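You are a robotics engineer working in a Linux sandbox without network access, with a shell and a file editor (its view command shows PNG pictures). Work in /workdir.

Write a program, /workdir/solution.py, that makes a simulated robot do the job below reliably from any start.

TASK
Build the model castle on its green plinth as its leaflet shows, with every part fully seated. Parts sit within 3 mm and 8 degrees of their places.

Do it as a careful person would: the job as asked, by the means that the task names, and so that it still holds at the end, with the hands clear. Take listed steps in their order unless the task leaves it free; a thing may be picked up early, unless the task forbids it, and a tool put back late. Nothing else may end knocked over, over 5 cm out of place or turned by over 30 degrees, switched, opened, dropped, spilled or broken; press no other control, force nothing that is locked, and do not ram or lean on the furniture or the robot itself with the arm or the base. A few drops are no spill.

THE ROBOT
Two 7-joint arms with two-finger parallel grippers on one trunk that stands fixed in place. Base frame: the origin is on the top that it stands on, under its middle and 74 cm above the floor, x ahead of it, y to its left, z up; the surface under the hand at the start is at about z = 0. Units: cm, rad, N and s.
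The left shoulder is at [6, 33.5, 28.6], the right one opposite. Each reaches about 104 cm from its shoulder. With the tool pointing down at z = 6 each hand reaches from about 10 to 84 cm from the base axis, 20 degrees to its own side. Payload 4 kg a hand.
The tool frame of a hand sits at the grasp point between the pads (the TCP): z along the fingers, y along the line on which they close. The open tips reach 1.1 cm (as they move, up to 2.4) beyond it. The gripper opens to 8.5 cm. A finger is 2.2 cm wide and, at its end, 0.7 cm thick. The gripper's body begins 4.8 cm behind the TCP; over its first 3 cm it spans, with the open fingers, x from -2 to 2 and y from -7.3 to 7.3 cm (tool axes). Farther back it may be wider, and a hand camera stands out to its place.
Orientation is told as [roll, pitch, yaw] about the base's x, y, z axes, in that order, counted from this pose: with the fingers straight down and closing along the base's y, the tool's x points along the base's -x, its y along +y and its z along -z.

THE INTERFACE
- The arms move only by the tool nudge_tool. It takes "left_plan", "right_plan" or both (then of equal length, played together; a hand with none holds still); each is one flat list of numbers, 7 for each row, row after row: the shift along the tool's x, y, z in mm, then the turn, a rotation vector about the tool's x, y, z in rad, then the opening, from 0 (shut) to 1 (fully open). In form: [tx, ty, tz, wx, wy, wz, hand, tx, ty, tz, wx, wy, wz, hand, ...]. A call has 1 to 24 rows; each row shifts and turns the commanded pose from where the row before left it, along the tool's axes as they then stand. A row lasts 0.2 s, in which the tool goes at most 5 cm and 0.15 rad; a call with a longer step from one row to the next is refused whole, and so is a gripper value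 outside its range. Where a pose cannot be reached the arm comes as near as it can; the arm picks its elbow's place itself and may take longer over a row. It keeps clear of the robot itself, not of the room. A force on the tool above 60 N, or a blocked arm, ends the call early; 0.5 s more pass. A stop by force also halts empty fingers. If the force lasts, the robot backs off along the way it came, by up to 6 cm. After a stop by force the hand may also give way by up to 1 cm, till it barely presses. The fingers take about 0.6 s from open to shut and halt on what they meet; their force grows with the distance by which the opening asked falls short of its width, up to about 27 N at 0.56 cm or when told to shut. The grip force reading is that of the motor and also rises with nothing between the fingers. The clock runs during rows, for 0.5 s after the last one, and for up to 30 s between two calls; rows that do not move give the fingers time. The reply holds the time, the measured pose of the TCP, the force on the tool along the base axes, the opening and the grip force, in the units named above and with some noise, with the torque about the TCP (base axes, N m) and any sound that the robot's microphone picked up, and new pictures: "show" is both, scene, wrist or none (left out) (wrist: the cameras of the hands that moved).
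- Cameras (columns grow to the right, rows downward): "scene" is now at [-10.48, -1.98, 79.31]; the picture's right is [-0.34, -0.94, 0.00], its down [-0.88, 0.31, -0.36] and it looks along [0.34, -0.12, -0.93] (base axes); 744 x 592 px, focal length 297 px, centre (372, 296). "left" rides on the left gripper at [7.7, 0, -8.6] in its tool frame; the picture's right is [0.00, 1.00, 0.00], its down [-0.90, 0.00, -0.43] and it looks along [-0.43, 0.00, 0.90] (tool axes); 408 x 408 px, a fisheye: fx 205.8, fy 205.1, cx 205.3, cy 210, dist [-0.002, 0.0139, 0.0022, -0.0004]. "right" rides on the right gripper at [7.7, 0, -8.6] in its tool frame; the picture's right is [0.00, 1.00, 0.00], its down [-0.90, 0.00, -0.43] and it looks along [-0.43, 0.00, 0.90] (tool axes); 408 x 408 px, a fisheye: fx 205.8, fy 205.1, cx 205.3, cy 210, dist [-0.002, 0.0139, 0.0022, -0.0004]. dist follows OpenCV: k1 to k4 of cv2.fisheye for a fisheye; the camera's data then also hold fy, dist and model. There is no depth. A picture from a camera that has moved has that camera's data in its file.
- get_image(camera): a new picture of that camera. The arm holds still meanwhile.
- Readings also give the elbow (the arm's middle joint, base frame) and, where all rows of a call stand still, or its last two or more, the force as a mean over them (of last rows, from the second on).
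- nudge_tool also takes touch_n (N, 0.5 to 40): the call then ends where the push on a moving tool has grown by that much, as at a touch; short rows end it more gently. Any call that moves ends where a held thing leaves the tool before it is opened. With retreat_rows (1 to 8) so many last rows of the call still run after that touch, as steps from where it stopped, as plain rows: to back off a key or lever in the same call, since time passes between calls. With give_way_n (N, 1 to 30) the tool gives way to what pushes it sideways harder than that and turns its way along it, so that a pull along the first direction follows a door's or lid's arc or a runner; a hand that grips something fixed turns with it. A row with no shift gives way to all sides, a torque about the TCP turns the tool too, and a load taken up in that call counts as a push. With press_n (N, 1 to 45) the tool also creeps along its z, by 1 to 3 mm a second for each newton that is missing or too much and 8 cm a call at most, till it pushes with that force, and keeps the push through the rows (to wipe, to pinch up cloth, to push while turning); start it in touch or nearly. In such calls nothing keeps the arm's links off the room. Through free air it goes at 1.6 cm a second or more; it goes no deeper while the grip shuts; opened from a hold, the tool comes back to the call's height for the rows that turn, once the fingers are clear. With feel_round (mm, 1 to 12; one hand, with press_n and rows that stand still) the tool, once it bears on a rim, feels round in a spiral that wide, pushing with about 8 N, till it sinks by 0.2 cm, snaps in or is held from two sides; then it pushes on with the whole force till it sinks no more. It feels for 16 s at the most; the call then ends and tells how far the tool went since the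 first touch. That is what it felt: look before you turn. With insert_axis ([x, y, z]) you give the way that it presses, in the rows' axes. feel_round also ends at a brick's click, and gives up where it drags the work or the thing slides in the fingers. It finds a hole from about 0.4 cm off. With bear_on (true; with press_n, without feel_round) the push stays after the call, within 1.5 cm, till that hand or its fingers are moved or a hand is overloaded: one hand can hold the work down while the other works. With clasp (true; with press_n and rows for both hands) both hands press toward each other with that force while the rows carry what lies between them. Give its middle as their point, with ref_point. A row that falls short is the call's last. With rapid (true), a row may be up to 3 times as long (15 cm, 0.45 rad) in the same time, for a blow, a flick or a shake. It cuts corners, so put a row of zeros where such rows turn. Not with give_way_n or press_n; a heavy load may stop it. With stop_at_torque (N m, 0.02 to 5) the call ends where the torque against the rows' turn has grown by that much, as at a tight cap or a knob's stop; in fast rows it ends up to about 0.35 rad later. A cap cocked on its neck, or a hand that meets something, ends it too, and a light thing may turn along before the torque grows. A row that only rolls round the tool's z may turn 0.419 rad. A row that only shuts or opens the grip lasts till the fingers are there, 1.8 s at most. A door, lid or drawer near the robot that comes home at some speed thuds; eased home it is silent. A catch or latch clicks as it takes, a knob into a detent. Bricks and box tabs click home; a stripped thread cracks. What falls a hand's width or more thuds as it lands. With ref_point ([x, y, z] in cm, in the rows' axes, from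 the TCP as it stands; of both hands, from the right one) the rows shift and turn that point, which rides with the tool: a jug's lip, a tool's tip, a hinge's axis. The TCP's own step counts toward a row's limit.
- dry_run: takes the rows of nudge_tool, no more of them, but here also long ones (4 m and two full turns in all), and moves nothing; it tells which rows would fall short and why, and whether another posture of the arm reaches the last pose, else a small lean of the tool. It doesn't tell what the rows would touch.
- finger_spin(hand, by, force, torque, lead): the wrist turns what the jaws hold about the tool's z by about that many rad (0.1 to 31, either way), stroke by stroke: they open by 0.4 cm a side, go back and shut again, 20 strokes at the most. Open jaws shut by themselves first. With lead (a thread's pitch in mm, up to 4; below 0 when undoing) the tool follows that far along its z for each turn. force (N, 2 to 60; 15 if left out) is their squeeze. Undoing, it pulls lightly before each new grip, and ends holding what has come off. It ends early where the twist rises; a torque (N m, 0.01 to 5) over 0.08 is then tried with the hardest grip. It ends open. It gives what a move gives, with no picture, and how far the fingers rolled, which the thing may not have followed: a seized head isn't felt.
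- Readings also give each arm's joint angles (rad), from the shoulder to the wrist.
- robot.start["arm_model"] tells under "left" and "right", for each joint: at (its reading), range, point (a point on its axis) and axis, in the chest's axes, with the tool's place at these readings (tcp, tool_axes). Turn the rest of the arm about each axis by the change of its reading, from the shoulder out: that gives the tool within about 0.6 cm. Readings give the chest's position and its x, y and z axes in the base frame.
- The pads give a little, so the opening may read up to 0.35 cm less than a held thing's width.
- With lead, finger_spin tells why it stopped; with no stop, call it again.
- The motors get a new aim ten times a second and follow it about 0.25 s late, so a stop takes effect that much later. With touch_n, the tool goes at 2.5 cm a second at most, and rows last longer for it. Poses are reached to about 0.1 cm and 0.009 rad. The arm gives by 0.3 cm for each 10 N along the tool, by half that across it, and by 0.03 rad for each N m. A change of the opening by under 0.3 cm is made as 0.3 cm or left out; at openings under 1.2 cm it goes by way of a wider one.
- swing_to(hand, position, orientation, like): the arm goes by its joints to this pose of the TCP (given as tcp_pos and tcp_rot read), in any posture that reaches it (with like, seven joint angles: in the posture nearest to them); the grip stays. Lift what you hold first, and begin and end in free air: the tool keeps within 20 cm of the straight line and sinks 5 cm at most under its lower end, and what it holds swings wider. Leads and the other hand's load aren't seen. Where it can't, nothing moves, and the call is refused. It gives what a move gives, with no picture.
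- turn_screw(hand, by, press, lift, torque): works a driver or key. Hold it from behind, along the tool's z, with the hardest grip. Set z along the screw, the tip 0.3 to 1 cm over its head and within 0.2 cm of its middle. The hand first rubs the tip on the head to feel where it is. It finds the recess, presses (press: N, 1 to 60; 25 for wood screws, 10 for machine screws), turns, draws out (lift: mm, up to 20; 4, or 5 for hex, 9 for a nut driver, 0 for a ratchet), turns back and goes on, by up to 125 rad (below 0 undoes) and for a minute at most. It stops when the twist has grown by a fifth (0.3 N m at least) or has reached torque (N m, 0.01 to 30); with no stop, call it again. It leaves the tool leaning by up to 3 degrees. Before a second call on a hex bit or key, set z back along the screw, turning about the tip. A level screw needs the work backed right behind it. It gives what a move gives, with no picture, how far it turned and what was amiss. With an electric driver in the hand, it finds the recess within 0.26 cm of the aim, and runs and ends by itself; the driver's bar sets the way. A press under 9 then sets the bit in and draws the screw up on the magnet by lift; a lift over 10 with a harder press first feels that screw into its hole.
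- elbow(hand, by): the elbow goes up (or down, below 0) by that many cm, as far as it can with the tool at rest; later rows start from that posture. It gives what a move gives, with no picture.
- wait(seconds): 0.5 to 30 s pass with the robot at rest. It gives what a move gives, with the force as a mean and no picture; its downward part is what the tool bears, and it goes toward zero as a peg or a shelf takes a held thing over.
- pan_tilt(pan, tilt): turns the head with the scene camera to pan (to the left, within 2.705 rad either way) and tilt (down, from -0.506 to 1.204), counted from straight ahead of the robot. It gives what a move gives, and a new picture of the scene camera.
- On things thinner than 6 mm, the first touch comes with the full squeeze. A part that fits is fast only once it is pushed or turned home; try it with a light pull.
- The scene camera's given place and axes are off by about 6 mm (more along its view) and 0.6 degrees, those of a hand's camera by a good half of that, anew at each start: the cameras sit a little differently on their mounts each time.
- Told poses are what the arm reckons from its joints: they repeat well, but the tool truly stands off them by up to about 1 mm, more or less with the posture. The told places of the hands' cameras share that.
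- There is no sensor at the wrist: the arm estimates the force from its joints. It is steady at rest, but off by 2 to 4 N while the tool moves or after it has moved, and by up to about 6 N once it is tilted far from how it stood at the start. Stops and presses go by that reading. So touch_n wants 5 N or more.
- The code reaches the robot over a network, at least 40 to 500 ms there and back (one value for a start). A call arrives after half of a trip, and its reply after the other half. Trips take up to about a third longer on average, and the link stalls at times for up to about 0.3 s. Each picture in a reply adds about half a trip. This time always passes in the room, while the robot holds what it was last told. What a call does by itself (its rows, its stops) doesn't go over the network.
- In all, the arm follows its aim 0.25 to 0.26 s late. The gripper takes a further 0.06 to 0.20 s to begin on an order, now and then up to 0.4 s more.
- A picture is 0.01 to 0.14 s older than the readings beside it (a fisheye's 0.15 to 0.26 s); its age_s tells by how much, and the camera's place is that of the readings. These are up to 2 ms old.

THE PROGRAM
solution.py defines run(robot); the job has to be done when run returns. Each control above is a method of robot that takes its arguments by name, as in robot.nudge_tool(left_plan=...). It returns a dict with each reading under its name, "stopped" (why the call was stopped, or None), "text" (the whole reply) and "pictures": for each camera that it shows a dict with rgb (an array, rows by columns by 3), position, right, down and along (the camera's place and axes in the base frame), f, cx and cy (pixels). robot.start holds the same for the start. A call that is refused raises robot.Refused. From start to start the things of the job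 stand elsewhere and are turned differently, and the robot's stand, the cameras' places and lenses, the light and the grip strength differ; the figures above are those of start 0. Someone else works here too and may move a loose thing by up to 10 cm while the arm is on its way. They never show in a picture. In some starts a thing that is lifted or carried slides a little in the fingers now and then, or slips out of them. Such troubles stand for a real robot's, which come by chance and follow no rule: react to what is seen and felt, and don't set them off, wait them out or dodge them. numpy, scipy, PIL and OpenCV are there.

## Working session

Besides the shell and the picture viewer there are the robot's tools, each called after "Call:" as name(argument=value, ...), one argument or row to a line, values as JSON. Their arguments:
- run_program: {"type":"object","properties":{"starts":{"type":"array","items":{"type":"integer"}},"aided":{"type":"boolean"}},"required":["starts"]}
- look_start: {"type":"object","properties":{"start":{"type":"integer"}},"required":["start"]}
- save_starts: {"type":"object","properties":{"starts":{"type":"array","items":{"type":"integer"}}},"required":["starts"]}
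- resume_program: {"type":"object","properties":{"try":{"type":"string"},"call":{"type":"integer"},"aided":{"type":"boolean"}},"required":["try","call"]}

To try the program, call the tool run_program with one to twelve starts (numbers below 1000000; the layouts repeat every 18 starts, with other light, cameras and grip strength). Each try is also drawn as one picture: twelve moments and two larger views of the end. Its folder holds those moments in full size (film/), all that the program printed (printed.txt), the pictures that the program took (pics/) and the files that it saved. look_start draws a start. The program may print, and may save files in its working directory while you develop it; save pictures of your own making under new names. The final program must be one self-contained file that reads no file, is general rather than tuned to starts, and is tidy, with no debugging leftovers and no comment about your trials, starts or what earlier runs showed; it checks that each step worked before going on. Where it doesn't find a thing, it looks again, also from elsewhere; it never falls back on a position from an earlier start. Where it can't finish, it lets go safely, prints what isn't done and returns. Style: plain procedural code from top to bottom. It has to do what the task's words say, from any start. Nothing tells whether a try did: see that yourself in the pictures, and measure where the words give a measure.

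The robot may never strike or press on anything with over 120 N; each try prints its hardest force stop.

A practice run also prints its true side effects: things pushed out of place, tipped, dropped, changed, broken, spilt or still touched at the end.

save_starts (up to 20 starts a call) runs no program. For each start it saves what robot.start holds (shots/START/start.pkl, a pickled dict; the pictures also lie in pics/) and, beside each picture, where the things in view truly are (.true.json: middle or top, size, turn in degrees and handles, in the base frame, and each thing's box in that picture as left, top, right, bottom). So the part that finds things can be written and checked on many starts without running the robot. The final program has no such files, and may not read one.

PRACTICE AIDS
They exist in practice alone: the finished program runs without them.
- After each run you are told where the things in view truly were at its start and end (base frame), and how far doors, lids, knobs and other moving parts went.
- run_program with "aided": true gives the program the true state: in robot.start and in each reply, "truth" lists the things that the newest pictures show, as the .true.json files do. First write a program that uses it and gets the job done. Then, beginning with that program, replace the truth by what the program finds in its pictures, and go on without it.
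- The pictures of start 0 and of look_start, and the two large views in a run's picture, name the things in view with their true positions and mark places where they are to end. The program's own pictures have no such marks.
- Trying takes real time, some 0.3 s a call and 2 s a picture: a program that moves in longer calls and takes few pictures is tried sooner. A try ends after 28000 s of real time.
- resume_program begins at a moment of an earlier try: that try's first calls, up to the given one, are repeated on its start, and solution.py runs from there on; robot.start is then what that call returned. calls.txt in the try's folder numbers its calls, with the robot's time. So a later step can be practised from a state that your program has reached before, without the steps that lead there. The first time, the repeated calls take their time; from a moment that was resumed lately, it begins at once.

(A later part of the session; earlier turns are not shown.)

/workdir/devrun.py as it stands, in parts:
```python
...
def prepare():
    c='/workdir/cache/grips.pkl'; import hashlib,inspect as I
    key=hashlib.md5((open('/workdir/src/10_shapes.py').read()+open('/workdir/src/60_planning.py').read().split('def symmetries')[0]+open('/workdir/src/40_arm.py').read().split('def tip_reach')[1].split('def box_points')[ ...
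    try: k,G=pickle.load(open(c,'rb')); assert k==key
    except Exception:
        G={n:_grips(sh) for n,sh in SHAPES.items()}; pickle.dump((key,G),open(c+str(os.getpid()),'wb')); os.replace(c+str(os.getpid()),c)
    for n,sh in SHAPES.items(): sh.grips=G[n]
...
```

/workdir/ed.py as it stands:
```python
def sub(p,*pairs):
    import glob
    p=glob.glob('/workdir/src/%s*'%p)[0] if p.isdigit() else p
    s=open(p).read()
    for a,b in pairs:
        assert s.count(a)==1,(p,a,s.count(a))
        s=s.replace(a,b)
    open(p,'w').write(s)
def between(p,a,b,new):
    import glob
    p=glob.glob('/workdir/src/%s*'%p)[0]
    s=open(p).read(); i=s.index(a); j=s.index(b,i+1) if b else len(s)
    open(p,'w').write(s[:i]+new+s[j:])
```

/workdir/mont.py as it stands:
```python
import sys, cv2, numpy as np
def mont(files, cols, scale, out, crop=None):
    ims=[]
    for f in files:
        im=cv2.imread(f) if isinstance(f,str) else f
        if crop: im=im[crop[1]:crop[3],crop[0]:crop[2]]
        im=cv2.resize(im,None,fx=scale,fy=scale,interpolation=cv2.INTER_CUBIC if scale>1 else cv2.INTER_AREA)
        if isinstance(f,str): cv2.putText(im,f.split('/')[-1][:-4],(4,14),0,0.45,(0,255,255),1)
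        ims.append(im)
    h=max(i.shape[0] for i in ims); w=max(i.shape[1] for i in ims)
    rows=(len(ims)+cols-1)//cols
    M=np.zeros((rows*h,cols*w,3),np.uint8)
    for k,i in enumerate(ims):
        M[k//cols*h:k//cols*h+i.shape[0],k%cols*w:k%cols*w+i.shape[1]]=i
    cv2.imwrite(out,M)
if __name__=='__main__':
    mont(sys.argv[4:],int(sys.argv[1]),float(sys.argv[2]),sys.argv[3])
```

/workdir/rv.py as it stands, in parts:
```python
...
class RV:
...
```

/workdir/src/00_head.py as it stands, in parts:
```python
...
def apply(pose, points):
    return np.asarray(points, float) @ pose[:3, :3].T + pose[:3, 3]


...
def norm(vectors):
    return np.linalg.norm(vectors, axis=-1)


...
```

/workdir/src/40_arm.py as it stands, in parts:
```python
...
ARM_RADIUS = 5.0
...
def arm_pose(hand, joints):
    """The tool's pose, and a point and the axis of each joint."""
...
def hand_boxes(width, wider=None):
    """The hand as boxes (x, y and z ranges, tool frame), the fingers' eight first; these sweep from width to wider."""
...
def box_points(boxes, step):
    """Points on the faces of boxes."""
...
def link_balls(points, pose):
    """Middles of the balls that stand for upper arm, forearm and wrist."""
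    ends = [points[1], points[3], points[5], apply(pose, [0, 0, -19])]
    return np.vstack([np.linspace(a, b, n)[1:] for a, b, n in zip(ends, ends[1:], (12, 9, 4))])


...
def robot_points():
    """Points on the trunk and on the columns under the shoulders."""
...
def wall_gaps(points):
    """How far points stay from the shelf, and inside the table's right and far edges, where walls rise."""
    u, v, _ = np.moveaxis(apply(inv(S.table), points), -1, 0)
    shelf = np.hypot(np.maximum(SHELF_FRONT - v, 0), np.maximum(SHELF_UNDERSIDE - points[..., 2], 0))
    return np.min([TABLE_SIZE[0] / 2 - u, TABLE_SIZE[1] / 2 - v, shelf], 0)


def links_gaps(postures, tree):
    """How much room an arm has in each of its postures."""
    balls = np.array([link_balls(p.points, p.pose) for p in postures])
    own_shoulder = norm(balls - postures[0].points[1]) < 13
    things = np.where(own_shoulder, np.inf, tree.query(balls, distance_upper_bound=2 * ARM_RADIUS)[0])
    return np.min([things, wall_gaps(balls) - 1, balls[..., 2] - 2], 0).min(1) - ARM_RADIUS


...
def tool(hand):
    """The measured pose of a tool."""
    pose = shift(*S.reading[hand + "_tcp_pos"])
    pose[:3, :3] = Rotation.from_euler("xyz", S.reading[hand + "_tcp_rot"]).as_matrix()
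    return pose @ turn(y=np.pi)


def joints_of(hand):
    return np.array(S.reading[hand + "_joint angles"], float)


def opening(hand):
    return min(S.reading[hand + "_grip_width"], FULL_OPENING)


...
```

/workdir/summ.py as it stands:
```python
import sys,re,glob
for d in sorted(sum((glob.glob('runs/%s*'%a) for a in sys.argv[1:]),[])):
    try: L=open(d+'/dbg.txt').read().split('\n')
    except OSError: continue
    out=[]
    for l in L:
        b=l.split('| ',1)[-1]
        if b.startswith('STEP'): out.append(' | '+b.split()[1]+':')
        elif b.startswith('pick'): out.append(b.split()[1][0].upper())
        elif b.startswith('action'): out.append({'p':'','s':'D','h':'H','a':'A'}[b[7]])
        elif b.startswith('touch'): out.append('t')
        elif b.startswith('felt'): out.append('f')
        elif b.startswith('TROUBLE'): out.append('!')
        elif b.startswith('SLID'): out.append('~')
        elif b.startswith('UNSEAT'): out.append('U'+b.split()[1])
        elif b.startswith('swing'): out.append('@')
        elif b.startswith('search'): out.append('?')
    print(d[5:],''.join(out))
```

```bash
cd /workdir; cat > t26.py <<'EOF'
from rv import *
np.set_printoptions(precision=1,suppress=True,linewidth=200)
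ok=[]
for d in sorted(glob.glob('runs/02[1-9]_start*')):
    try: R=RV(d[5:])
    except Exception: continue
    S.held=dict.fromkeys(HANDS)
    for n,(name,kw,r) in enumerate(R.L):
        if name!='nudge_tool': continue
        h='left' if 'left_plan' in kw else 'right'; S.reading=R.R[n]; at=tool(h); B=hand_boxes(opening(h))
        P=apply(at,box_points(B,.8)); balls=link_balls(arm_pose(h,joints_of(h))[1],at)
        col=lambda Q,y: (np.hypot(Q[:,0]-6,Q[:,1]-y)[Q[:,2]<36]).min(initial=99)
        o=OTHER[h]; tr=S.robot_points[abs(S.robot_points[:,1])<10]
        g=np.array([col(P,SIDE[o]*33),col(P,SIDE[h]*33),cKDTree(tr).query(P)[0].min(),cKDTree(tr).query(balls[8:])[0].min(),cKDTree(link_balls(arm_pose(o,joints_of(o))[1],tool(o))).query(np.vstack([balls]))[0].min(),col(balls[12:],SIDE[o]*33),col(balls[12:],SIDE[h]*33)])
        if 'out of reach' in r['text']: print(d[5:],n,h[0],at[:3,3],g,joints_of(h))
        elif at[2,3]<12: ok.append(g)
ok=np.array(ok); print('hand-other col, hand-own col, hand-trunk, arm-trunk, arm-arm, arm-other col, arm-own col'); print(np.sort(ok,0)[[0,2,5,10,20]])
EOF
timeout 570 python3 t26.py
```

```text
021_start39 393 r [15.4 28.7  6. ] [ 5.3 53.5 18.9  8.9 13.2 11.5 58.9] [ 1.7  0.9  0.6  1.3 -0.6  0.9 -1.5]
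021_start39 407 r [15.6 28.6  8.6] [ 5.4 54.4 19.4  7.9 13.  11.7 60.3] [ 1.7  1.   0.7  1.2 -0.7  1.1 -1.3]
021_start39 421 r [15.3 28.2  7.2] [ 5.3 50.9 18.4  7.9 13.5 11.8 56.9] [ 1.7  0.9  0.6  1.4 -0.6  0.8 -1.8]
029_start216 422 r [17.7 29.9 20. ] [ 6.6 56.5 25.3 11.3 14.6 99.  99. ] [ 1.6  0.9  0.7  0.8 -0.6  1.5 -1.8]
029_start216 440 r [17.2 30.3 13.4] [ 6.1 57.3 23.  17.1 12.8 12.4 65.2] [ 1.4  1.   0.1  0.8 -0.1  1.4 -1.8]
029_start216 441 r [17.2 30.2 13.4] [ 6.1 57.3 23.  17.1 12.8 12.4 65.2] [ 1.4  1.   0.1  0.8 -0.1  1.4 -1.8]
029_start216 442 r [17.2 30.2 13.4] [ 6.1 57.3 23.  17.1 12.8 12.4 65.2] [ 1.4  1.   0.1  0.8 -0.1  1.4 -1.8]
029_start216 443 r [17.2 30.2 13.4] [ 6.1 57.3 23.  17.1 12.8 12.4 65.2] [ 1.4  1.   0.1  0.8 -0.1  1.4 -1.8]
029_start216 444 r [17.2 30.2 13.4] [ 6.1 57.3 23.  17.1 12.8 12.4 65.2] [ 1.4  1.   0.1  0.8 -0.1  1.4 -1.8]
029_start216 445 r [17.2 30.2 13.4] [ 6.1 57.3 23.  17.1 12.8 12.4 65.2] [ 1.4  1.   0.1  0.8 -0.1  1.4 -1.8]
029_start216 446 r [17.2 30.2 13.4] [ 6.1 57.3 23.  17.1 12.8 12.4 65.2] [ 1.4  1.   0.1  0.8 -0.1  1.4 -1.8]
029_start216 447 r [17.2 30.2 13.4] [ 6.1 57.3 23.  17.1 12.8 12.4 65.2] [ 1.4  1.   0.1  0.8 -0.1  1.4 -1.8]
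029_start216 448 r [17.2 30.2 13.4] [ 6.1 57.3 23.  17.1 12.8 12.4 65.2] [ 1.4  1.   0.1  0.8 -0.1  1.4 -1.8]
029_start216 449 r [17.2 30.2 13.4] [ 6.1 57.3 23.  17.1 12.8 12.4 65.2] [ 1.4  1.   0.1  0.8 -0.1  1.4 -1.8]
029_start216 450 r [17.2 30.2 13.4] [ 6.1 57.3 23.  17.1 12.8 12.4 65.2] [ 1.4  1.   0.1  0.8 -0.1  1.4 -1.8]
029_start216 451 r [17.2 30.2 13.4] [ 6.1 57.3 23.  17.1 12.8 12.4 65.2] [ 1.4  1.   0.1  0.8 -0.1  1.4 -1.8]
029_start216 452 r [17.2 30.2 13.4] [ 6.1 57.3 23.  17.1 12.8 12.4 65.2] [ 1.4  1.   0.1  0.8 -0.1  1.4 -1.8]
029_start216 453 r [17.2 30.2 13.4] [ 6.1 57.3 23.  17.1 12.8 12.4 65.2] [ 1.4  1.   0.1  0.8 -0.1  1.4 -1.8]
029_start216 454 r [17.2 30.2 13.4] [ 6.1 57.3 23.  17.1 12.8 12.4 65.2] [ 1.4  1.   0.1  0.8 -0.1  1.4 -1.8]
029_start216 455 r [17.2 30.2 13.4] [ 6.1 57.3 23.  17.1 12.8 12.4 65.2] [ 1.4  1.   0.1  0.8 -0.1  1.4 -1.8]
029_start216 456 r [17.2 30.2 13.4] [ 6.1 57.3 23.  17.1 12.8 12.4 65.2] [ 1.4  1.   0.1  0.8 -0.1  1.4 -1.8]
029_start216 457 r [17.2 30.2 13.4] [ 6.1 57.3 23.  17.1 12.8 12.4 65.2] [ 1.4  1.   0.1  0.8 -0.1  1.4 -1.8]
029_start217 125 l [13.6 25.7 35. ] [57.3  8.1 25.1 16.8 29.9 99.  99. ] [ 1.4  1.2  2.6  2.  -0.1  2.  -0.1]
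029_start217 126 l [14.5 26.8 35. ] [54.2 13.6 27.6 15.9 31.5 99.  99. ] [ 1.5  1.1  2.4  2.  -0.1  2.   0.4]
029_start219 604 r [15.6 28.5  8.5] [ 5.5 54.1 19.2  7.4 13.  11.6 59.6] [ 1.7  1.   0.7  1.3 -0.7  1.1 -1.4]
029_start219 645 r [15.5 28.4  6.8] [ 5.4 51.2 18.5 12.4 13.7 12.  57. ] [ 1.6  0.9  0.3  1.4 -0.4  0.8 -1.9]
029_start219 688 r [15.9 28.7  9. ] [ 5.5 54.9 19.7 12.5 13.2 11.9 60.9] [ 1.6  0.9  0.4  1.2 -0.4  1.1 -1.3]
029_start219 722 r [26.5 32.9 15.9] [ 9.3 62.8 30.8 11.8 12.  13.4 68.4] [ 1.6  1.1  0.5  0.6 -0.   1.4  0.3]
029_start221 565 r [16.4 29.7  6.7] [ 5.5 53.  19.9  7.2 13.6 11.9 58.7] [ 1.7  1.   0.7  1.3 -0.7  0.9 -1.6]
029_start221 567 r [16.4 29.7  6.7] [ 5.4 53.  19.9  7.2 13.5 11.8 58.7] [ 1.7  1.   0.7  1.3 -0.7  0.9 -1.6]
hand-other col, hand-own col, hand-trunk, arm-trunk, arm-arm, arm-other col, arm-own col
[[ 5.2  5.7  0.1  5.4 12.  11.2 21. ]
 [ 5.3  5.9  0.2  5.5 12.  11.3 21.8]
 [ 5.3  9.   0.6  5.6 12.3 11.4 21.8]
 [ 5.4  9.6  0.7  5.8 12.4 11.4 21.9]
 [ 5.4 10.8  0.7  6.1 12.8 11.6 23.7]]
```

```bash
cd /workdir; python3 - <<'EOF'
from ed import *
sub('40',("""    return np.min([things, wall_gaps(balls) - 1, balls[..., 2] - 2], 0).min(1) - ARM_RADIUS
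""","""    to_other = balls - postures[0].points[1] * (1, -1, 1)  # the robot keeps an arm well away from the other's shoulder
    to_other[..., 2] = to_other[..., 2].clip(0)
    return np.min([things, norm(to_other) - 7.5, wall_gaps(balls) - 1, balls[..., 2] - 2], 0).min(1) - ARM_RADIUS
"""))
EOF
python3 -c "
from devrun import *
prepare()"; (timeout 570 python3 plantest.py 0 1 2 3 4 5 6 7 8 > v/pa.txt 2>&1 &  timeout 570 python3 plantest.py 9 10 11 12 13 14 15 16 17 > v/pb.txt 2>&1; wait); cat v/pa.txt v/pb.txt | cut -c1-600
```

```text
0 gatehouse top l set down w6.2 sl1.0/0.5 c0.3 m0.60 1s; tower foot r set down w4.4 sl0.2/0.3 c0.4 m0.60 10s
1 turret l hand over w4.4 sl1.0/2.1 c0.4 m0.60 2s
2 short wall l set down w1.2 sl0.3/0.5 c0.2 m0.60 4s; keep l set down w4.0 sl0.5/1.0 c0.2 m0.60 1s
3 short wall r hand over w5.1 sl0.3/1.3 c0.5 m0.60 1s; long wall r hand over w4.6 sl0.0/1.6 c1.2 m0.15 2s; keep r hand over w4.0 sl0.3/1.3 c0.2 m0.60 1s; gatehouse top l hand over w6.2 sl0.3/1.3 c0.3 m0.60 1s; turret r set down w5.0 sl0.3/0.5 c0.7 m0.60 11s
4 tower foot r place w4.4 sl0.0/0.0 c0.3 m0.60 5s
5 short wall r set down w5.1 sl0.5/0.5 c0.7 m0.60 7s; roof r set down w4.8 sl0.3/0.5 c0.8 m0.60 5s
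6 short wall r hand over w5.1 sl0.3/1.8 c0.5 m0.60 2s; short wall r set down w5.1 sl0.5/0.5 c0.3 m0.60 4s; gatehouse top l set down w6.2 sl1.0/0.5 c0.3 m0.60 1s; tower foot r place w4.4 sl0.3/0.3 c0.4 m0.60 11s; turret r hand over w4.4 sl1.0/2.1 c0.4 m0.60 2s
7 short wall l hand over w5.1 sl0.0/1.6 c0.5 m0.60 1s; keep r hand over w4.0 sl0.3/1.3 c0.2 m0.60 1s; turret r hand over w4.4 sl0.5/2.6 c0.4 m0.60 3s
8 tower foot r place w4.4 sl0.3/0.3 c0.5 m0.60 10s; turret r hand over w4.4 sl0.8/2.4 c0.3 m0.60 2s
9 short wall l hand over w4.6 sl0.3/1.6 c0.7 m0.15 5s; tower foot r place w4.4 sl0.3/0.3 c0.4 m0.60 13s; roof l set down w4.8 sl0.5/0.8 c0.9 m0.60 7s
10 keep l hand over w4.0 sl0.5/2.1 c0.3 m0.60 3s; gatehouse top l hand over w6.2 sl0.3/1.3 c0.3 m0.60 3s; tower foot r set down w4.4 sl0.3/0.5 c0.2 m0.60 13s
11 
12 gatehouse top l hand over w6.2 sl0.3/1.3 c0.3 m0.60 3s
13 keep l hand over w4.0 sl0.0/1.6 c0.2 m0.60 1s; tower foot r place w4.4 sl0.3/0.0 c0.3 m0.60 4s
14 short wall r hand over w5.1 sl0.8/2.4 c0.6 m0.35 3s; roof l place w4.8 sl0.1/0.0 c0.9 m0.60 1s
15 short wall l hand over w5.1 sl0.3/1.8 c0.5 m0.60 1s; tower foot l set down w4.4 sl0.0/0.0 c0.2 m0.60 27s
16 short wall l set down w5.1 sl0.8/0.8 c0.7 m0.60 1s
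17 roof l place w4.8 sl0.3/0.3 c1.0 m0.60 3s
```

```bash
cd /workdir; cat solution.py; (nohup sh -c 'for i in $(seq 120); do free -m | sed -n 2p; uptime; sleep 30; done' > v/mem.txt 2>&1 &)
```

```text
import sys; sys.path.insert(0,'/workdir')
from devrun import run
```

Call:
run_program(
  starts=[222,223,224,225,226,227,228,229],
  aided=true,
)

```text
start 222: the program ran to its end; ended at 1581 s after 674 calls; force stops 0; side effects: none; picture: runs/031_start222/film.png
truly, at the start (base frame, cm): long castle wall middle [40.7, -12.9, 3.2], turned 65.0 degrees; short castle wall middle [26.9, -39.5, 1.1], turned 109.0 degrees; short castle wall middle [17.5, -38.5, 2.8], turned 109.0 degrees; castle gate middle [36.0, 23.0, 4.2], turned -90.0 degrees; portcullis middle [27.5, -18.5, 4.6], turned -90.0 degrees; gatehouse top middle [41.4, 42.6, 1.3], turned 175.0 degrees; grey tower foot middle [27.0, 37.0, 3.1], turned -96.0 degrees; white turret middle [3.5, 8.6, 2.2], turned -149.0 degrees; blue turret roof middle [22.2, 28.9, 3.0], turned 82.0 degrees; grey tower foot middle [28.7, 18.0, 3.1], turned 131.0 degrees; white turret middle [46.2, 32.6, 2.6], turned 126.0 degrees; blue turret roof middle [30.1, 29.2, 3.0], turned 95.0 degrees; castle keep middle [30.8, -27.2, 5.0], turned 105.0 degrees; keep battlement middle [20.8, -15.8, 2.3], turned -109.0 degrees; red flag middle [36.5, -33.6, 3.5], turned -90.0 degrees; castle leaflet middle [56.2, 5.9, 13.3], turned -90.0 degrees
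truly, at the end (base frame, cm): long castle wall middle [30.6, 1.5, 3.9], turned -90.0 degrees; short castle wall middle [27.2, -6.5, 3.9], turned 180.0 degrees; short castle wall middle [27.1, 9.5, 3.9], turned 0.0 degrees; castle gate middle [22.0, 1.5, 4.9], turned -90.0 degrees; portcullis middle [21.9, 1.5, 5.3], turned 90.0 degrees; gatehouse top middle [22.0, 1.5, 8.4], turned -90.0 degrees; grey tower foot middle [22.0, -6.5, 4.4], turned 118.0 degrees; white turret middle [21.9, 9.5, 8.0], turned -31.0 degrees; blue turret roof middle [21.9, -6.4, 11.5], turned -11.0 degrees; grey tower foot middle [21.9, 9.5, 4.4], turned -68.0 degrees; white turret middle [22.0, -6.5, 8.0], turned 106.0 degrees; blue turret roof middle [21.9, 9.5, 11.5], turned 6.0 degrees; castle keep middle [26.7, 1.5, 5.7], turned -90.0 degrees; keep battlement middle [26.7, 1.4, 10.4], turned 180.0 degrees; red flag middle [26.6, 0.4, 12.9], turned -93.0 degrees
The castle is built.
built 15 calls 674 real 2182

start 223: the program ran to its end; ended at 1418 s after 647 calls; force stops 0; side effects: none; picture: runs/031_start223/film.png
truly, at the start (base frame, cm): long castle wall middle [36.5, -10.0, 3.2], turned -90.0 degrees; short castle wall middle [15.7, -10.1, 3.2], turned -121.0 degrees; short castle wall middle [19.2, -30.1, 0.6], turned 4.0 degrees; castle gate middle [36.0, 33.0, 4.2], turned -90.0 degrees; portcullis middle [27.5, -8.5, 4.6], turned -90.0 degrees; gatehouse top middle [17.3, 50.5, 2.3], turned 116.0 degrees; grey tower foot middle [10.8, 15.0, 2.6], turned -88.0 degrees; white turret middle [4.4, 6.3, 2.2], turned -136.0 degrees; blue turret roof middle [42.6, 38.6, 3.0], turned -101.0 degrees; grey tower foot middle [27.1, 27.3, 3.1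], turned 81.0 degrees; white turret middle [31.8, 47.6, 3.1], turned -48.0 degrees; blue turret roof middle [23.6, 50.6, 2.8], turned 85.0 degrees; castle keep middle [40.1, -32.5, 2.0], turned 176.0 degrees; keep battlement middle [45.5, -19.5, 2.0], turned -152.0 degrees; red flag middle [36.5, -23.6, 3.5], turned -90.0 degrees; castle leaflet middle [57.2, 7.9, 13.3], turned -87.0 degrees
truly, at the end (base frame, cm): long castle wall middle [30.6, 11.5, 3.9], turned 90.0 degrees; short castle wall middle [27.1, 19.5, 3.9], turned 180.0 degrees; short castle wall middle [27.0, 3.5, 3.9], turned -180.0 degrees; castle gate middle [21.9, 11.5, 4.9], turned 90.0 degrees; portcullis middle [21.9, 11.5, 5.3], turned 90.0 degrees; gatehouse top middle [21.9, 11.5, 8.4], turned 90.0 degrees; grey tower foot middle [21.9, 3.5, 4.4], turned -177.0 degrees; white turret middle [21.9, 3.5, 8.0], turned -73.0 degrees; blue turret roof middle [21.9, 19.4, 11.5], turned 7.0 degrees; grey tower foot middle [21.9, 19.5, 4.4], turned -53.0 degrees; white turret middle [21.9, 19.4, 8.0], turned 116.0 degrees; blue turret roof middle [21.9, 3.6, 11.5], turned -76.0 degrees; castle keep middle [26.6, 11.6, 5.7], turned -180.0 degrees; keep battlement middle [26.6, 11.6, 10.4], turned -180.0 degrees; red flag middle [26.6, 10.5, 12.9], turned -89.0 degrees
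turret: the right hand did not get there: no way
The castle is built.
built 15 calls 647 real 2071

start 224: the program ran to its end; ended at 1958 s after 863 calls; force stops 0; side effects: none; picture: runs/031_start224/film.png
truly, at the start (base frame, cm): long castle wall middle [43.4, 8.7, 3.2], turned -80.0 degrees; short castle wall middle [19.5, -4.6, 3.2], turned -134.0 degrees; short castle wall middle [42.2, -11.0, 3.2], turned 109.0 degrees; castle gate middle [36.0, 38.0, 4.2], turned -90.0 degrees; portcullis middle [27.5, -3.5, 4.6], turned -90.0 degrees; gatehouse top middle [42.2, 39.8, 2.5], turned 105.0 degrees; grey tower foot middle [18.1, 32.0, 3.1], turned 2.0 degrees; white turret middle [22.7, 45.1, 3.1], turned -70.0 degrees; blue turret roof middle [14.2, 52.3, 3.0], turned 63.0 degrees; grey tower foot middle [27.8, 32.8, 3.1], turned -21.0 degrees; white turret middle [4.5, 23.4, 2.2], turned -16.0 degrees; blue turret roof middle [23.2, 56.1, 2.7], turned 118.0 degrees; castle keep middle [13.9, 3.3, 5.0], turned 108.0 degrees; keep battlement middle [12.2, 13.1, 2.1], turned 69.0 degrees; red flag middle [36.5, -18.5, 3.5], turned -90.0 degrees; castle leaflet middle [58.7, 14.3, 13.3], turned -90.0 degrees
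truly, at the end (base frame, cm): long castle wall middle [30.6, 16.5, 3.9], turned 90.0 degrees; short castle wall middle [27.1, 8.5, 3.9], turned 0.0 degrees; short castle wall middle [27.1, 24.6, 3.9], turned 0.0 degrees; castle gate middle [21.9, 16.6, 4.9], turned 90.0 degrees; portcullis middle [21.8, 16.6, 5.3], turned 90.0 degrees; gatehouse top middle [21.8, 16.6, 8.4], turned 90.0 degrees; grey tower foot middle [21.9, 8.6, 4.4], turned 130.0 degrees; white turret middle [22.0, 24.6, 8.0], turned 155.0 degrees; blue turret roof middle [21.9, 8.6, 11.5], turned -157.0 degrees; grey tower foot middle [21.9, 24.6, 4.4], turned -146.0 degrees; white turret middle [21.9, 8.6, 8.0], turned 73.0 degrees; blue turret roof middle [22.0, 24.5, 11.5], turned 138.0 degrees; castle keep middle [26.7, 16.6, 5.7], turned -90.0 degrees; keep battlement middle [26.8, 16.6, 10.4], turned -90.0 degrees; red flag middle [26.7, 15.6, 12.9], turned -92.0 degrees
short wall: the short wall has slid in the right hand
gate: the right hand did not get there: no way
gatehouse top: the left hand did not get hold of the gatehouse top
tower foot: the right hand did not get there: no way
flag: the flag has slid in the right hand
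flag: the flag does not go in
flag: the pennant points askew
the flag is not in its seat
The castle is built.
built 15 calls 863 real 2814

start 225: the program ran to its end; ended at 1862 s after 857 calls; force stops 0; side effects: none; picture: runs/031_start225/film.png
truly, at the start (base frame, cm): long castle wall middle [42.2, 6.9, 3.2], turned 79.0 degrees; short castle wall middle [13.3, -1.2, 3.2], turned -13.0 degrees; short castle wall middle [18.9, -34.6, 0.6], turned -165.0 degrees; castle gate middle [36.0, 28.0, 4.2], turned -90.0 degrees; portcullis middle [27.5, -13.5, 4.6], turned -90.0 degrees; gatehouse top middle [32.9, 43.9, 2.5], turned -15.0 degrees; grey tower foot middle [22.8, 43.5, 3.1], turned -2.0 degrees; white turret middle [17.1, 35.0, 3.1], turned -166.0 degrees; blue turret roof middle [43.4, 33.1, 3.0], turned 133.0 degrees; grey tower foot middle [40.5, 19.3, 3.1], turned 173.0 degrees; white turret middle [13.2, 6.7, 3.1], turned 141.0 degrees; blue turret roof middle [13.1, 43.7, 2.8], turned 154.0 degrees; castle keep middle [14.6, -22.2, 5.0], turned -19.0 degrees; keep battlement middle [45.2, -19.6, 2.0], turned 64.0 degrees; red flag middle [36.5, -28.6, 3.5], turned -90.0 degrees; castle leaflet middle [57.0, 6.4, 13.3], turned -92.0 degrees
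truly, at the end (base frame, cm): long castle wall middle [30.6, 6.5, 3.9], turned -90.0 degrees; short castle wall middle [27.0, 14.5, 3.9], turned 180.0 degrees; short castle wall middle [27.0, -1.5, 3.9], turned 0.0 degrees; castle gate middle [21.9, 6.5, 4.9], turned -90.0 degrees; portcullis middle [21.9, 6.5, 5.3], turned 90.0 degrees; gatehouse top middle [21.8, 6.5, 8.4], turned 90.0 degrees; grey tower foot middle [21.8, -1.4, 4.4], turned -176.0 degrees; white turret middle [21.8, -1.4, 8.0], turned -33.0 degrees; blue turret roof middle [21.9, 14.6, 11.5], turned 44.0 degrees; grey tower foot middle [21.8, 14.5, 4.4], turned 52.0 degrees; white turret middle [21.8, 14.6, 8.0], turned 49.0 degrees; blue turret roof middle [21.8, -1.4, 11.5], turned 58.0 degrees; castle keep middle [26.6, 6.6, 5.7], turned 90.0 degrees; keep battlement middle [26.6, 6.6, 10.4], turned 0.0 degrees; red flag middle [26.6, 5.5, 12.9], turned -89.0 degrees
short wall: the short wall has slid in the right hand
gatehouse top: the gatehouse top has slipped out of the left hand
the portcullis is not in its seat
portcullis: the portcullis does not go in
flag: the flag has slipped out of the right hand
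flag: the pennant points askew
The castle is built.
built 15 calls 857 real 2692

start 226: the program ran to its end; ended at 1532 s after 704 calls; force stops 0; side effects: none; picture: runs/031_start226/film.png
truly, at the start (base frame, cm): long castle wall middle [45.0, -17.4, 3.2], turned -84.0 degrees; short castle wall middle [27.4, -36.5, 3.2], turned 157.0 degrees; short castle wall middle [18.6, -12.8, 3.2], turned 123.0 degrees; castle gate middle [41.0, 13.0, 4.2], turned -90.0 degrees; portcullis middle [32.5, -28.5, 4.6], turned -90.0 degrees; gatehouse top middle [51.8, 13.4, 1.3], turned -90.0 degrees; grey tower foot middle [16.0, 29.6, 2.6], turned -65.0 degrees; white turret middle [50.3, 24.5, 2.8], turned 56.0 degrees; blue turret roof middle [20.5, 22.1, 3.0], turned -4.0 degrees; grey tower foot middle [34.2, 7.2, 3.1], turned -172.0 degrees; white turret middle [18.4, 12.3, 3.1], turned -2.0 degrees; blue turret roof middle [16.9, -0.5, 2.8], turned 27.0 degrees; castle keep middle [12.4, -40.2, 2.0], turned -150.0 degrees; keep battlement middle [35.9, -36.2, 2.3], turned 151.0 degrees; red flag middle [41.5, -43.5, 3.5], turned -90.0 degrees; castle leaflet middle [62.9, -12.8, 13.3], turned -92.0 degrees
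truly, at the end (base frame, cm): long castle wall middle [35.6, -8.5, 3.9], turned 90.0 degrees; short castle wall middle [32.1, -16.6, 3.9], turned 0.0 degrees; short castle wall middle [32.1, -0.5, 3.9], turned 0.0 degrees; castle gate middle [27.0, -8.6, 4.9], turned 90.0 degrees; portcullis middle [27.0, -8.6, 5.3], turned 90.0 degrees; gatehouse top middle [27.0, -8.6, 8.4], turned 90.0 degrees; grey tower foot middle [27.0, -16.5, 4.4], turned -119.0 degrees; white turret middle [26.9, -0.6, 8.0], turned -78.0 degrees; blue turret roof middle [27.0, -16.5, 11.5], turned -94.0 degrees; grey tower foot middle [26.9, -0.6, 4.4], turned 30.0 degrees; white turret middle [27.0, -16.5, 8.0], turned -97.0 degrees; blue turret roof middle [26.9, -0.6, 11.5], turned 156.0 degrees; castle keep middle [31.8, -8.5, 5.7], turned 0.0 degrees; keep battlement middle [31.7, -8.5, 10.4], turned 90.0 degrees; red flag middle [31.8, -9.5, 12.9], turned -88.0 degrees
short wall: the short wall has slid in the right hand
keep: the left hand did not get hold of the keep
gatehouse top: the right hand did not get there: no way
The castle is built.
built 15 calls 704 real 2130

start 227: the program ran to its end; ended at 1279 s after 579 calls; force stops 0; side effects: none; picture: runs/031_start227/film.png
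truly, at the start (base frame, cm): long castle wall middle [30.5, -14.0, 3.2], turned 179.0 degrees; short castle wall middle [33.6, -24.1, 3.2], turned -22.0 degrees; short castle wall middle [36.3, -38.4, 2.8], turned -67.0 degrees; castle gate middle [41.0, 23.0, 4.2], turned -90.0 degrees; portcullis middle [32.5, -18.5, 4.6], turned -90.0 degrees; gatehouse top middle [45.1, 31.2, 2.5], turned 1.0 degrees; grey tower foot middle [35.0, 26.9, 3.1], turned 11.0 degrees; white turret middle [16.6, 23.5, 2.8], turned -39.0 degrees; blue turret roof middle [16.6, 13.7, 2.7], turned -22.0 degrees; grey tower foot middle [47.0, 20.5, 3.1], turned -33.0 degrees; white turret middle [44.2, 37.7, 3.1], turned -120.0 degrees; blue turret roof middle [33.2, 38.0, 3.0], turned -77.0 degrees; castle keep middle [27.4, -36.3, 5.0], turned 114.0 degrees; keep battlement middle [18.2, -6.2, 2.3], turned -135.0 degrees; red flag middle [41.5, -33.5, 3.5], turned -90.0 degrees; castle plinth middle [30.5, 1.5, 2.0], turned -90.0 degrees
truly, at the end (base frame, cm): long castle wall middle [35.6, 1.6, 3.9], turned 90.0 degrees; short castle wall middle [32.1, -6.4, 3.9], turned 0.0 degrees; short castle wall middle [32.1, 9.5, 3.9], turned -180.0 degrees; castle gate middle [26.9, 1.6, 4.9], turned -90.0 degrees; portcullis middle [26.9, 1.6, 5.3], turned 90.0 degrees; gatehouse top middle [26.9, 1.5, 8.4], turned 90.0 degrees; grey tower foot middle [26.9, 9.6, 4.4], turned 137.0 degrees; white turret middle [26.9, -6.4, 8.0], turned 95.0 degrees; blue turret roof middle [26.9, -6.4, 11.5], turned -113.0 degrees; grey tower foot middle [26.9, -6.4, 4.4], turned 31.0 degrees; white turret middle [26.9, 9.6, 8.0], turned 150.0 degrees; blue turret roof middle [26.9, 9.6, 11.5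], turned -167.0 degrees; castle keep middle [31.7, 1.5, 5.7], turned -90.0 degrees; keep battlement middle [31.7, 1.6, 10.4], turned -90.0 degrees; red flag middle [31.7, 0.5, 12.9], turned -89.0 degrees
flag: the flag has slid in the right hand
The castle is built.
built 15 calls 579 real 1812

start 228: the program ran to its end; ended at 2043 s after 904 calls; force stops 0; side effects: none; picture: runs/031_start228/film.png
truly, at the start (base frame, cm): long castle wall middle [37.6, -17.8, 3.2], turned -107.0 degrees; short castle wall middle [15.3, -6.1, 3.2], turned 75.0 degrees; short castle wall middle [17.7, -24.1, 3.2], turned -10.0 degrees; castle gate middle [36.0, 18.0, 4.2], turned -90.0 degrees; portcullis middle [27.5, -23.5, 4.6], turned -90.0 degrees; gatehouse top middle [46.8, 24.5, 1.3], turned -104.0 degrees; grey tower foot middle [35.8, 31.7, 3.1], turned -64.0 degrees; white turret middle [13.8, 21.9, 3.1], turned -124.0 degrees; blue turret roof middle [11.7, 9.9, 2.7], turned 118.0 degrees; grey tower foot middle [43.1, 13.9, 3.1], turned -174.0 degrees; white turret middle [26.5, 22.5, 3.1], turned -90.0 degrees; blue turret roof middle [19.3, 35.6, 2.8], turned -80.0 degrees; castle keep middle [21.6, -31.6, 5.0], turned -99.0 degrees; keep battlement middle [30.7, -35.7, 2.3], turned -69.0 degrees; red flag middle [36.5, -38.5, 3.5], turned -90.0 degrees; castle leaflet middle [58.2, -6.1, 13.3], turned -88.0 degrees
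truly, at the end (base frame, cm): long castle wall middle [30.6, -3.5, 3.9], turned -90.0 degrees; short castle wall middle [27.0, -11.5, 3.9], turned 180.0 degrees; short castle wall middle [27.0, 4.5, 3.9], turned -180.0 degrees; castle gate middle [21.9, -3.5, 4.9], turned -90.0 degrees; portcullis middle [21.9, -3.5, 5.3], turned 90.0 degrees; gatehouse top middle [21.9, -3.5, 8.4], turned 90.0 degrees; grey tower foot middle [21.8, 4.5, 4.4], turned 66.0 degrees; white turret middle [13.8, 21.9, 3.1], turned -124.0 degrees; blue turret roof middle [11.7, 9.9, 2.7], turned 118.0 degrees; grey tower foot middle [21.9, -11.5, 4.4], turned -94.0 degrees; white turret middle [21.8, 4.5, 8.0], turned 180.0 degrees; blue turret roof middle [19.3, 35.6, 2.8], turned -80.0 degrees; castle keep middle [26.7, -3.5, 5.7], turned 0.0 degrees; keep battlement middle [30.7, -35.7, 2.3], turned -69.0 degrees; red flag middle [36.5, -38.5, 3.5], turned -90.0 degrees
long wall: the long wall has slipped out of the right hand
long wall: the long wall does not go in
long wall: the long wall has slid in the right hand
turret: the turret is not where it was seen
Not done: turret, roof, roof, battlement, flag
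built 10 calls 904 real 2663

start 229: the program ran to its end; ended at 2389 s after 1095 calls; force stops 0; side effects: none; picture: runs/031_start229/film.png
truly, at the start (base frame, cm): long castle wall middle [46.3, -9.7, 3.2], turned 86.0 degrees; short castle wall middle [45.1, -22.7, 3.2], turned -114.0 degrees; short castle wall middle [37.1, -17.7, 3.2], turned 127.0 degrees; castle gate middle [41.0, 33.0, 4.2], turned -90.0 degrees; portcullis middle [32.5, -8.5, 4.6], turned -90.0 degrees; gatehouse top middle [47.2, 36.5, 2.5], turned 26.0 degrees; grey tower foot middle [16.2, 11.9, 2.7], turned -111.0 degrees; white turret middle [19.9, 30.7, 3.1], turned 39.0 degrees; blue turret roof middle [25.5, 49.4, 3.0], turned -23.0 degrees; grey tower foot middle [45.0, 11.3, 3.1], turned -11.0 degrees; white turret middle [31.5, 37.5, 3.1], turned -90.0 degrees; blue turret roof middle [33.7, 44.4, 3.0], turned 17.0 degrees; castle keep middle [25.9, -32.2, 2.0], turned -25.0 degrees; keep battlement middle [18.9, -26.5, 2.0], turned 156.0 degrees; red flag middle [41.5, -23.5, 3.5], turned -90.0 degrees; castle leaflet middle [61.4, 9.8, 13.3], turned -87.0 degrees
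truly, at the end (base frame, cm): long castle wall middle [35.6, 11.6, 3.9], turned -90.0 degrees; short castle wall middle [32.0, 3.6, 3.9], turned -180.0 degrees; short castle wall middle [32.0, 19.6, 3.9], turned 0.0 degrees; castle gate middle [26.9, 11.6, 4.9], turned 90.0 degrees; portcullis middle [26.9, 11.6, 5.3], turned -90.0 degrees; gatehouse top middle [26.9, 11.6, 8.4], turned 90.0 degrees; grey tower foot middle [26.8, 3.6, 4.4], turned 117.0 degrees; white turret middle [26.8, 19.7, 8.0], turned -102.0 degrees; blue turret roof middle [26.8, 19.7, 11.5], turned -92.0 degrees; grey tower foot middle [26.8, 19.6, 4.4], turned -121.0 degrees; white turret middle [26.9, 3.7, 8.0], turned -93.0 degrees; blue turret roof middle [26.9, 3.7, 11.5], turned -70.0 degrees; castle keep middle [31.6, 11.6, 5.7], turned 91.0 degrees; keep battlement middle [31.7, 11.6, 10.4], turned -89.0 degrees; red flag middle [31.6, 10.5, 12.9], turned -92.0 degrees
keep: the keep has slipped out of the left hand
keep: the keep has slipped out of the right hand
the short wall is not in its seat
short wall: the short wall has slid in the left hand
keep: the left hand did not get there: no way
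gate: the gate has slipped out of the left hand
portcullis: the portcullis does not go in
portcullis: the portcullis has slid in the right hand
tower foot: the tower foot has slipped out of the right hand
battlement: the battlement has slipped out of the left hand
the roof is not in its seat
flag: the pennant points askew
The castle is built.
built 15 calls 1095 real 3231
```

```bash
cd /workdir; sort -k3 -n v/mem.txt | grep Mem | tail -1; grep load v/mem.txt | sed -n '20p;50p'; python3 summ.py 031; awk '/STEP 10 /{f=1} f' runs/031_start228/dbg.txt | grep -v "elbow\|swing" | cut -c1-165 | head -24
```

```text
Mem:            3984        3113         635          13         487         871
 13:47:45 up 17:09,  0 users,  load average: 5.59, 5.17, 2.73
 14:02:46 up 17:24,  0 users,  load average: 2.05, 1.45, 1.66
031_start222 @@ | 0:RDRt | 1:RHt | 2:Rt | 3:Rt | 4:Lt | 5:Rt | 6:LDRt | 7:Lt | 8:Lt | 9:R@H@t | 10:L@t | 11:Rt | 12:R@t | 13:Lt | 14:Rt
031_start223 @@@ | 0:Rt | 1:LHt | 2:Rt | 3:RHt | 4:Lt | 5:Lt | 6:Lt | 7:Rt | 8:Rt | 9:R@!RHDLt | 10:Lt | 11:L@t | 12:L@t | 13:R@t | 14:Rt
031_start224 @@@@ | 0:R~!t | 1:@Lt | 2:Lt | 3:Rt | 4:@!Lt | 5:Rt | 6:@L!?L@t | 7:RD!D@Rt | 8:Rt | 9:RHDLt | 10:Lt | 11:L@t | 12:Lt | 13:Rt | 14:R~!tttt!~t!LtU14Lt!Lt@
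031_start225 @@ | 0:Lt | 1:LHDR~!DRt | 2:Ltt | 3:Lt | 4:Lt | 5:Rt | 6:L!U5@?Rtttt!tttLt | 7:Rt | 8:Lt | 9:Rt | 10:Rt | 11:Lt | 12:LDL@t | 13:Rt | 14:R!?Rt!Rtt@
031_start226 @@@ | 0:Lt | 1:R~!DLt | 2:Rt | 3:L!@?LHt | 4:Lt | 5:Rt | 6:LH!HDLt | 7:RDLt | 8:Lt | 9:Lt | 10:Rt | 11:Lt | 12:@Rt | 13:Rt | 14:Rt
031_start227 @@@ | 0:R@t | 1:Rt | 2:Rt | 3:Rt | 4:Lt | 5:Rt | 6:Lt | 7:Lt | 8:Lt | 9:Lt | 10:Rt | 11:Lt | 12:Rt | 13:Lt | 14:R~!tt@
031_start228 @@@ | 0:Lt | 1:Lt | 2:R!?Rtttft!~!t | 3:Lt | 4:Lt | 5:Lt | 6:LHD??Rt | 7:Lt | 8:Lt | 9:Rt | 10:R!R!R!R!R!R!R!R!R!R!R!R!R!R!R!R!R!R!R!R!R!R!R!R!R!R!R!R!R!R!@
031_start229 @@@@@ | 0:Rt | 1:Rt | 2:Rt | 3:LH!?R@!?RD!U0?L~!tL@!LHtttf | 4:L!?Lt | 5:R~tttt!~!A?Lt | 6:Lt | 7:Rttt | 8:R!?Rt | 9:Rt | 10:@Lt | 11:Lt | 12:Lt | 13:L!U11?LtL@t | 14:Rtt!Lt
 605 2079 | STEP 10 turret
 611 2089 | recheck turret 0.67 0.62 0.45 [-0.13 0.00 -0.03] T[0.04 0.02 0.04] yaw+0 tilt 1/0
 611 2089 | recheck roof 0.91 0.75 0.46 [-0.11 0.03 0.01] T[0.09 -0.04 -0.02] yaw+0 tilt 18/19
 611 2089 | recheck roof 0.90 0.85 0.56 [-0.14 0.11 0.04] T[0.05 -0.01 0.01] yaw+0 tilt 16/17
 611 2090 | inspected turret 3 0.67 0.50 [-0.014 0.004 -0.040] T[0.03 0.03 0.00] yaw+0 tilt 0/0
 611 2091 | pick right place 5.00 0.67 0.60 0.00 0.00
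 614 2095 | before grip 0.45 0.03 [-0.16 0.01 0.00] T[-0.14 0.03 0.00] yaw+0 tilt 0/0 <ov64>
 614 2095 | TROUBLE the turret is not where it was seen
 619 2104 | recheck turret 0.67 0.63 0.46 [-0.12 -0.00 0.03] T[0.03 0.03 0.00] yaw+0 tilt 0/0
 619 2104 | recheck roof 0.91 0.69 0.40 [-0.15 0.12 -0.02] T[0.09 -0.04 -0.02] yaw+0 tilt 18/19
 619 2104 | recheck roof 0.90 0.94 0.65 [-0.14 0.11 0.07] T[0.05 -0.01 0.01] yaw+0 tilt 16/17
 619 2105 | inspected turret 2 0.63 0.46 [-0.08 -0.02 0.00] T[-0.06 0.00 0.00] yaw+0 tilt 0/0
 619 2106 | pick right place 5.00 0.67 0.60 0.00 0.00
 622 2109 | before grip 0.41 0.03 [-0.02 0.06 0.00] T[-0.08 0.06 0.00] yaw+0 tilt 0/0 <ov65>
 622 2109 | TROUBLE the turret is not where it was seen
 627 2119 | recheck turret 0.63 0.65 0.48 [-0.005 0.043 0.013] T[-0.06 0.00 0.00] yaw+0 tilt 0/0
 627 2119 | recheck roof 0.91 0.72 0.43 [-0.12 0.00 -0.02] T[0.09 -0.04 -0.02] yaw+0 tilt 18/19
 627 2119 | recheck roof 0.90 0.92 0.63 [-0.15 0.13 0.05] T[0.05 -0.01 0.01] yaw+0 tilt 16/17
 627 2119 | inspected turret 2 0.65 0.48 [0.034 0.018 -0.000] T[-0.02 0.02 0.00] yaw+0 tilt 0/0
 627 2119 | pick right place 5.00 0.67 0.60 0.00 0.00
 630 2123 | before grip 0.42 0.04 [-0.033 0.045 0.001] T[-0.06 0.07 0.00] yaw+0 tilt 0/0 <ov66>
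 630 2123 | TROUBLE the turret is not where it was seen
 635 2134 | recheck turret 0.65 0.66 0.45 [-0.04 0.09 0.00] T[-0.02 0.02 0.00] yaw+0 tilt 0/0
 635 2134 | recheck roof 0.91 0.74 0.45 [-0.06 0.09 -0.08] T[0.09 -0.04 -0.02] yaw+0 tilt 18/19
```

```bash
cd /workdir; python3 ov.py 031_start228 70 64 65 66; sed -n 1,46p src/30_finding.py; grep -n "def coloured" -A16 src/30_finding.py; grep -h "before grip" runs/029*/dbg.txt runs/031*/dbg.txt | awk '{s=$6+0.3*$7; print s,$6,$7}' | sort -n | uniq -c | awk '$2<0.62' | tr '\n' ';'
```

```text
# ---------------------------------------------------------------- finding the parts

CELL = 0.3
GOOD_RATING, FAIR_RATING, LEAST_RATING = 0.58, 0.47, 0.38
LEVELS = np.arange(0, 10.6, 0.45)
# Colours against that of the wooden board (warmth, greenness, lightness): their means and spreads.
COLOURS = {
    "grey": ((-0.46, -0.07, -0.05), (0.10, 0.022, 0.25)),
    "white": ((-0.35, -0.05, 0.25), (0.10, 0.02, 0.25)),
    "black": ((-0.23, -0.06, -0.95), (0.15, 0.03, 0.25)),
    "blue": ((-0.95, -0.11, -0.35), (0.25, 0.05, 0.4)),
    "red": ((0.25, -0.2, -0.3), (0.25, 0.05, 0.4)),
    "wood": ((0.02, 0.0, -0.15), (0.12, 0.025, 0.4)),
    "mat": ((-0.35, 0.03, -0.55), (0.12, 0.025, 0.4)),
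    "green": ((-0.6, 0.4, -0.4), (0.25, 0.15, 0.4)),
}
PART_COLOURS = list(COLOURS)[:5]
# How much a part of each colour may look like each of them, in glare or shade.
LOOKS = np.array([(1, 0.6, 0.7, 0, 0), (0.6, 1, 0.5, 0, 0), (0.3, 0, 1, 0, 0), (0, 0, 0, 1, 0), (0, 0, 0, 0, 1.5)])


def tints(rgb):
    red, green, blue = np.moveaxis(np.log(np.asarray(rgb, np.float32) + 6), -1, 0)
    return np.stack([red - blue, green - (red + blue) / 2, (red + green + blue) / 3], -1)


def measure_wood(views):
    """Takes the board's colour in each camera as the reference for all colours."""
    spots = (np.random.default_rng(0).random((600, 2)) - 0.5) * BOARD_SIZE + BOARD_MIDDLE
    spots = spots[(abs(spots) > PLINTH.bounds[:2, 1] + 2).any(1)]
    spots = apply(S.plinth, np.c_[spots, np.full(len(spots), BOARD_TOP - PLINTH_TOP)])
    for camera in {view.camera for view in views}:
        seen = [sample(v.smooth, project(v, spots))[unblocked(v, spots)] for v in views if v.camera == camera]
        S.wood[camera] = np.median(tints(np.vstack(seen)), 0)


def likeness(view, rgb):
    """How much each colour sample is like each of the parts' colours, from 0 to 1."""
    means, spreads = np.array(list(COLOURS.values()), np.float32).transpose(1, 0, 2)
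    off = (tints(rgb)[..., None, :] - S.wood[view.camera] - means) / spreads
    odds = (1 + (off ** 2).sum(-1) / 6) ** -4
    return odds[..., :len(PART_COLOURS)] / (odds.sum(-1, keepdims=True) + 0.003)


237:def coloured(shape, pose, views, others=()):
238-    """The share of a shape's picture in the views that has its colour."""
239-    points = apply(pose, shape.middle + (shape.skin[::5] - shape.middle) * 0.9)
240-    shares = [likeness(view, sample(view.smooth, project(view, points)))[unblocked(view, points, others)] for view in views]
241-    return (np.vstack([np.zeros((1, len(LOOKS))), *shares]) @ LOOKS[PART_COLOURS.index(shape.colour)]).mean()
242-
243-
244-def by_pennant(part, pose, views):
245-    """A flag's pose, turned on its pole to where the views show most red; the pennant is too thin for edges."""
246-    if part.name != "flag":
247-        return pose
248-    pennant = part.shape.skin[part.shape.skin[:, 0] > 0.9] * (1, 0, 1)
249-    poses = [pose @ turn(z=angle) for angle in np.arange(-0.4, 0.41, 0.01)]
250-    points = np.array([apply(pose, pennant) for pose in poses])
251-    red = sum(likeness(view, sample(view.smooth, project(view, points)))[..., PART_COLOURS.index("red")] for view in views)
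252-    return poses[ndimage.gaussian_filter1d(red.mean(1), 2).argmax()]
253-
      1 0.113 0.11 0.01;      3 0.369 0.36 0.03;      2 0.379 0.37 0.03;      1 0.382 0.37 0.04;      1 0.388 0.37 0.06;      3 0.389 0.38 0.03;      2 0.392 0.38 0.04;      1 0.395 0.38 0.05;      3 0.399 0.39 0.03;      1 0.401 0.38 0.07;      1 0.402 0.39 0.04;      3 0.409 0.40 0.03;      1 0.415 0.40 0.05;      1 0.416 0.41 0.02;      2 0.419 0.41 0.03;      1 0.422 0.41 0.04;      2 0.429 0.42 0.03;      1 0.432 0.42 0.04;      1 0.459 0.45 0.03;      1 0.482 0.44 0.14;      1 0.506 0.38 0.42;      1 0.541 0.31 0.77;      1 0.549 0.51 0.13;      1 0.559 0.40 0.53;      1 0.573 0.45 0.41;      1 0.577 0.43 0.49;      1 0.578 0.41 0.56;      1 0.579 0.42 0.53;      1 0.581 0.38 0.67;      1 0.584 0.38 0.68;      1 0.587 0.38 0.69;      1 0.588 0.51 0.26;      1 0.593 0.41 0.61;      1 0.593 0.44 0.51;      1 0.594 0.39 0.68;      1 0.595 0.43 0.55;      2 0.6 0.42 0.60;      1 0.602 0.47 0.44;      1 0.603 0.45 0.51;      1 0.61 0.40 0.70;      1 0.61 0.43 0.60;      1 0.611 0.44 0.57;      1 0.612 0.45 0.54;      1 0.614 0.47 0.48;      1 0.615 0.45 0.55;      1 0.619 0.46 0.53;
```

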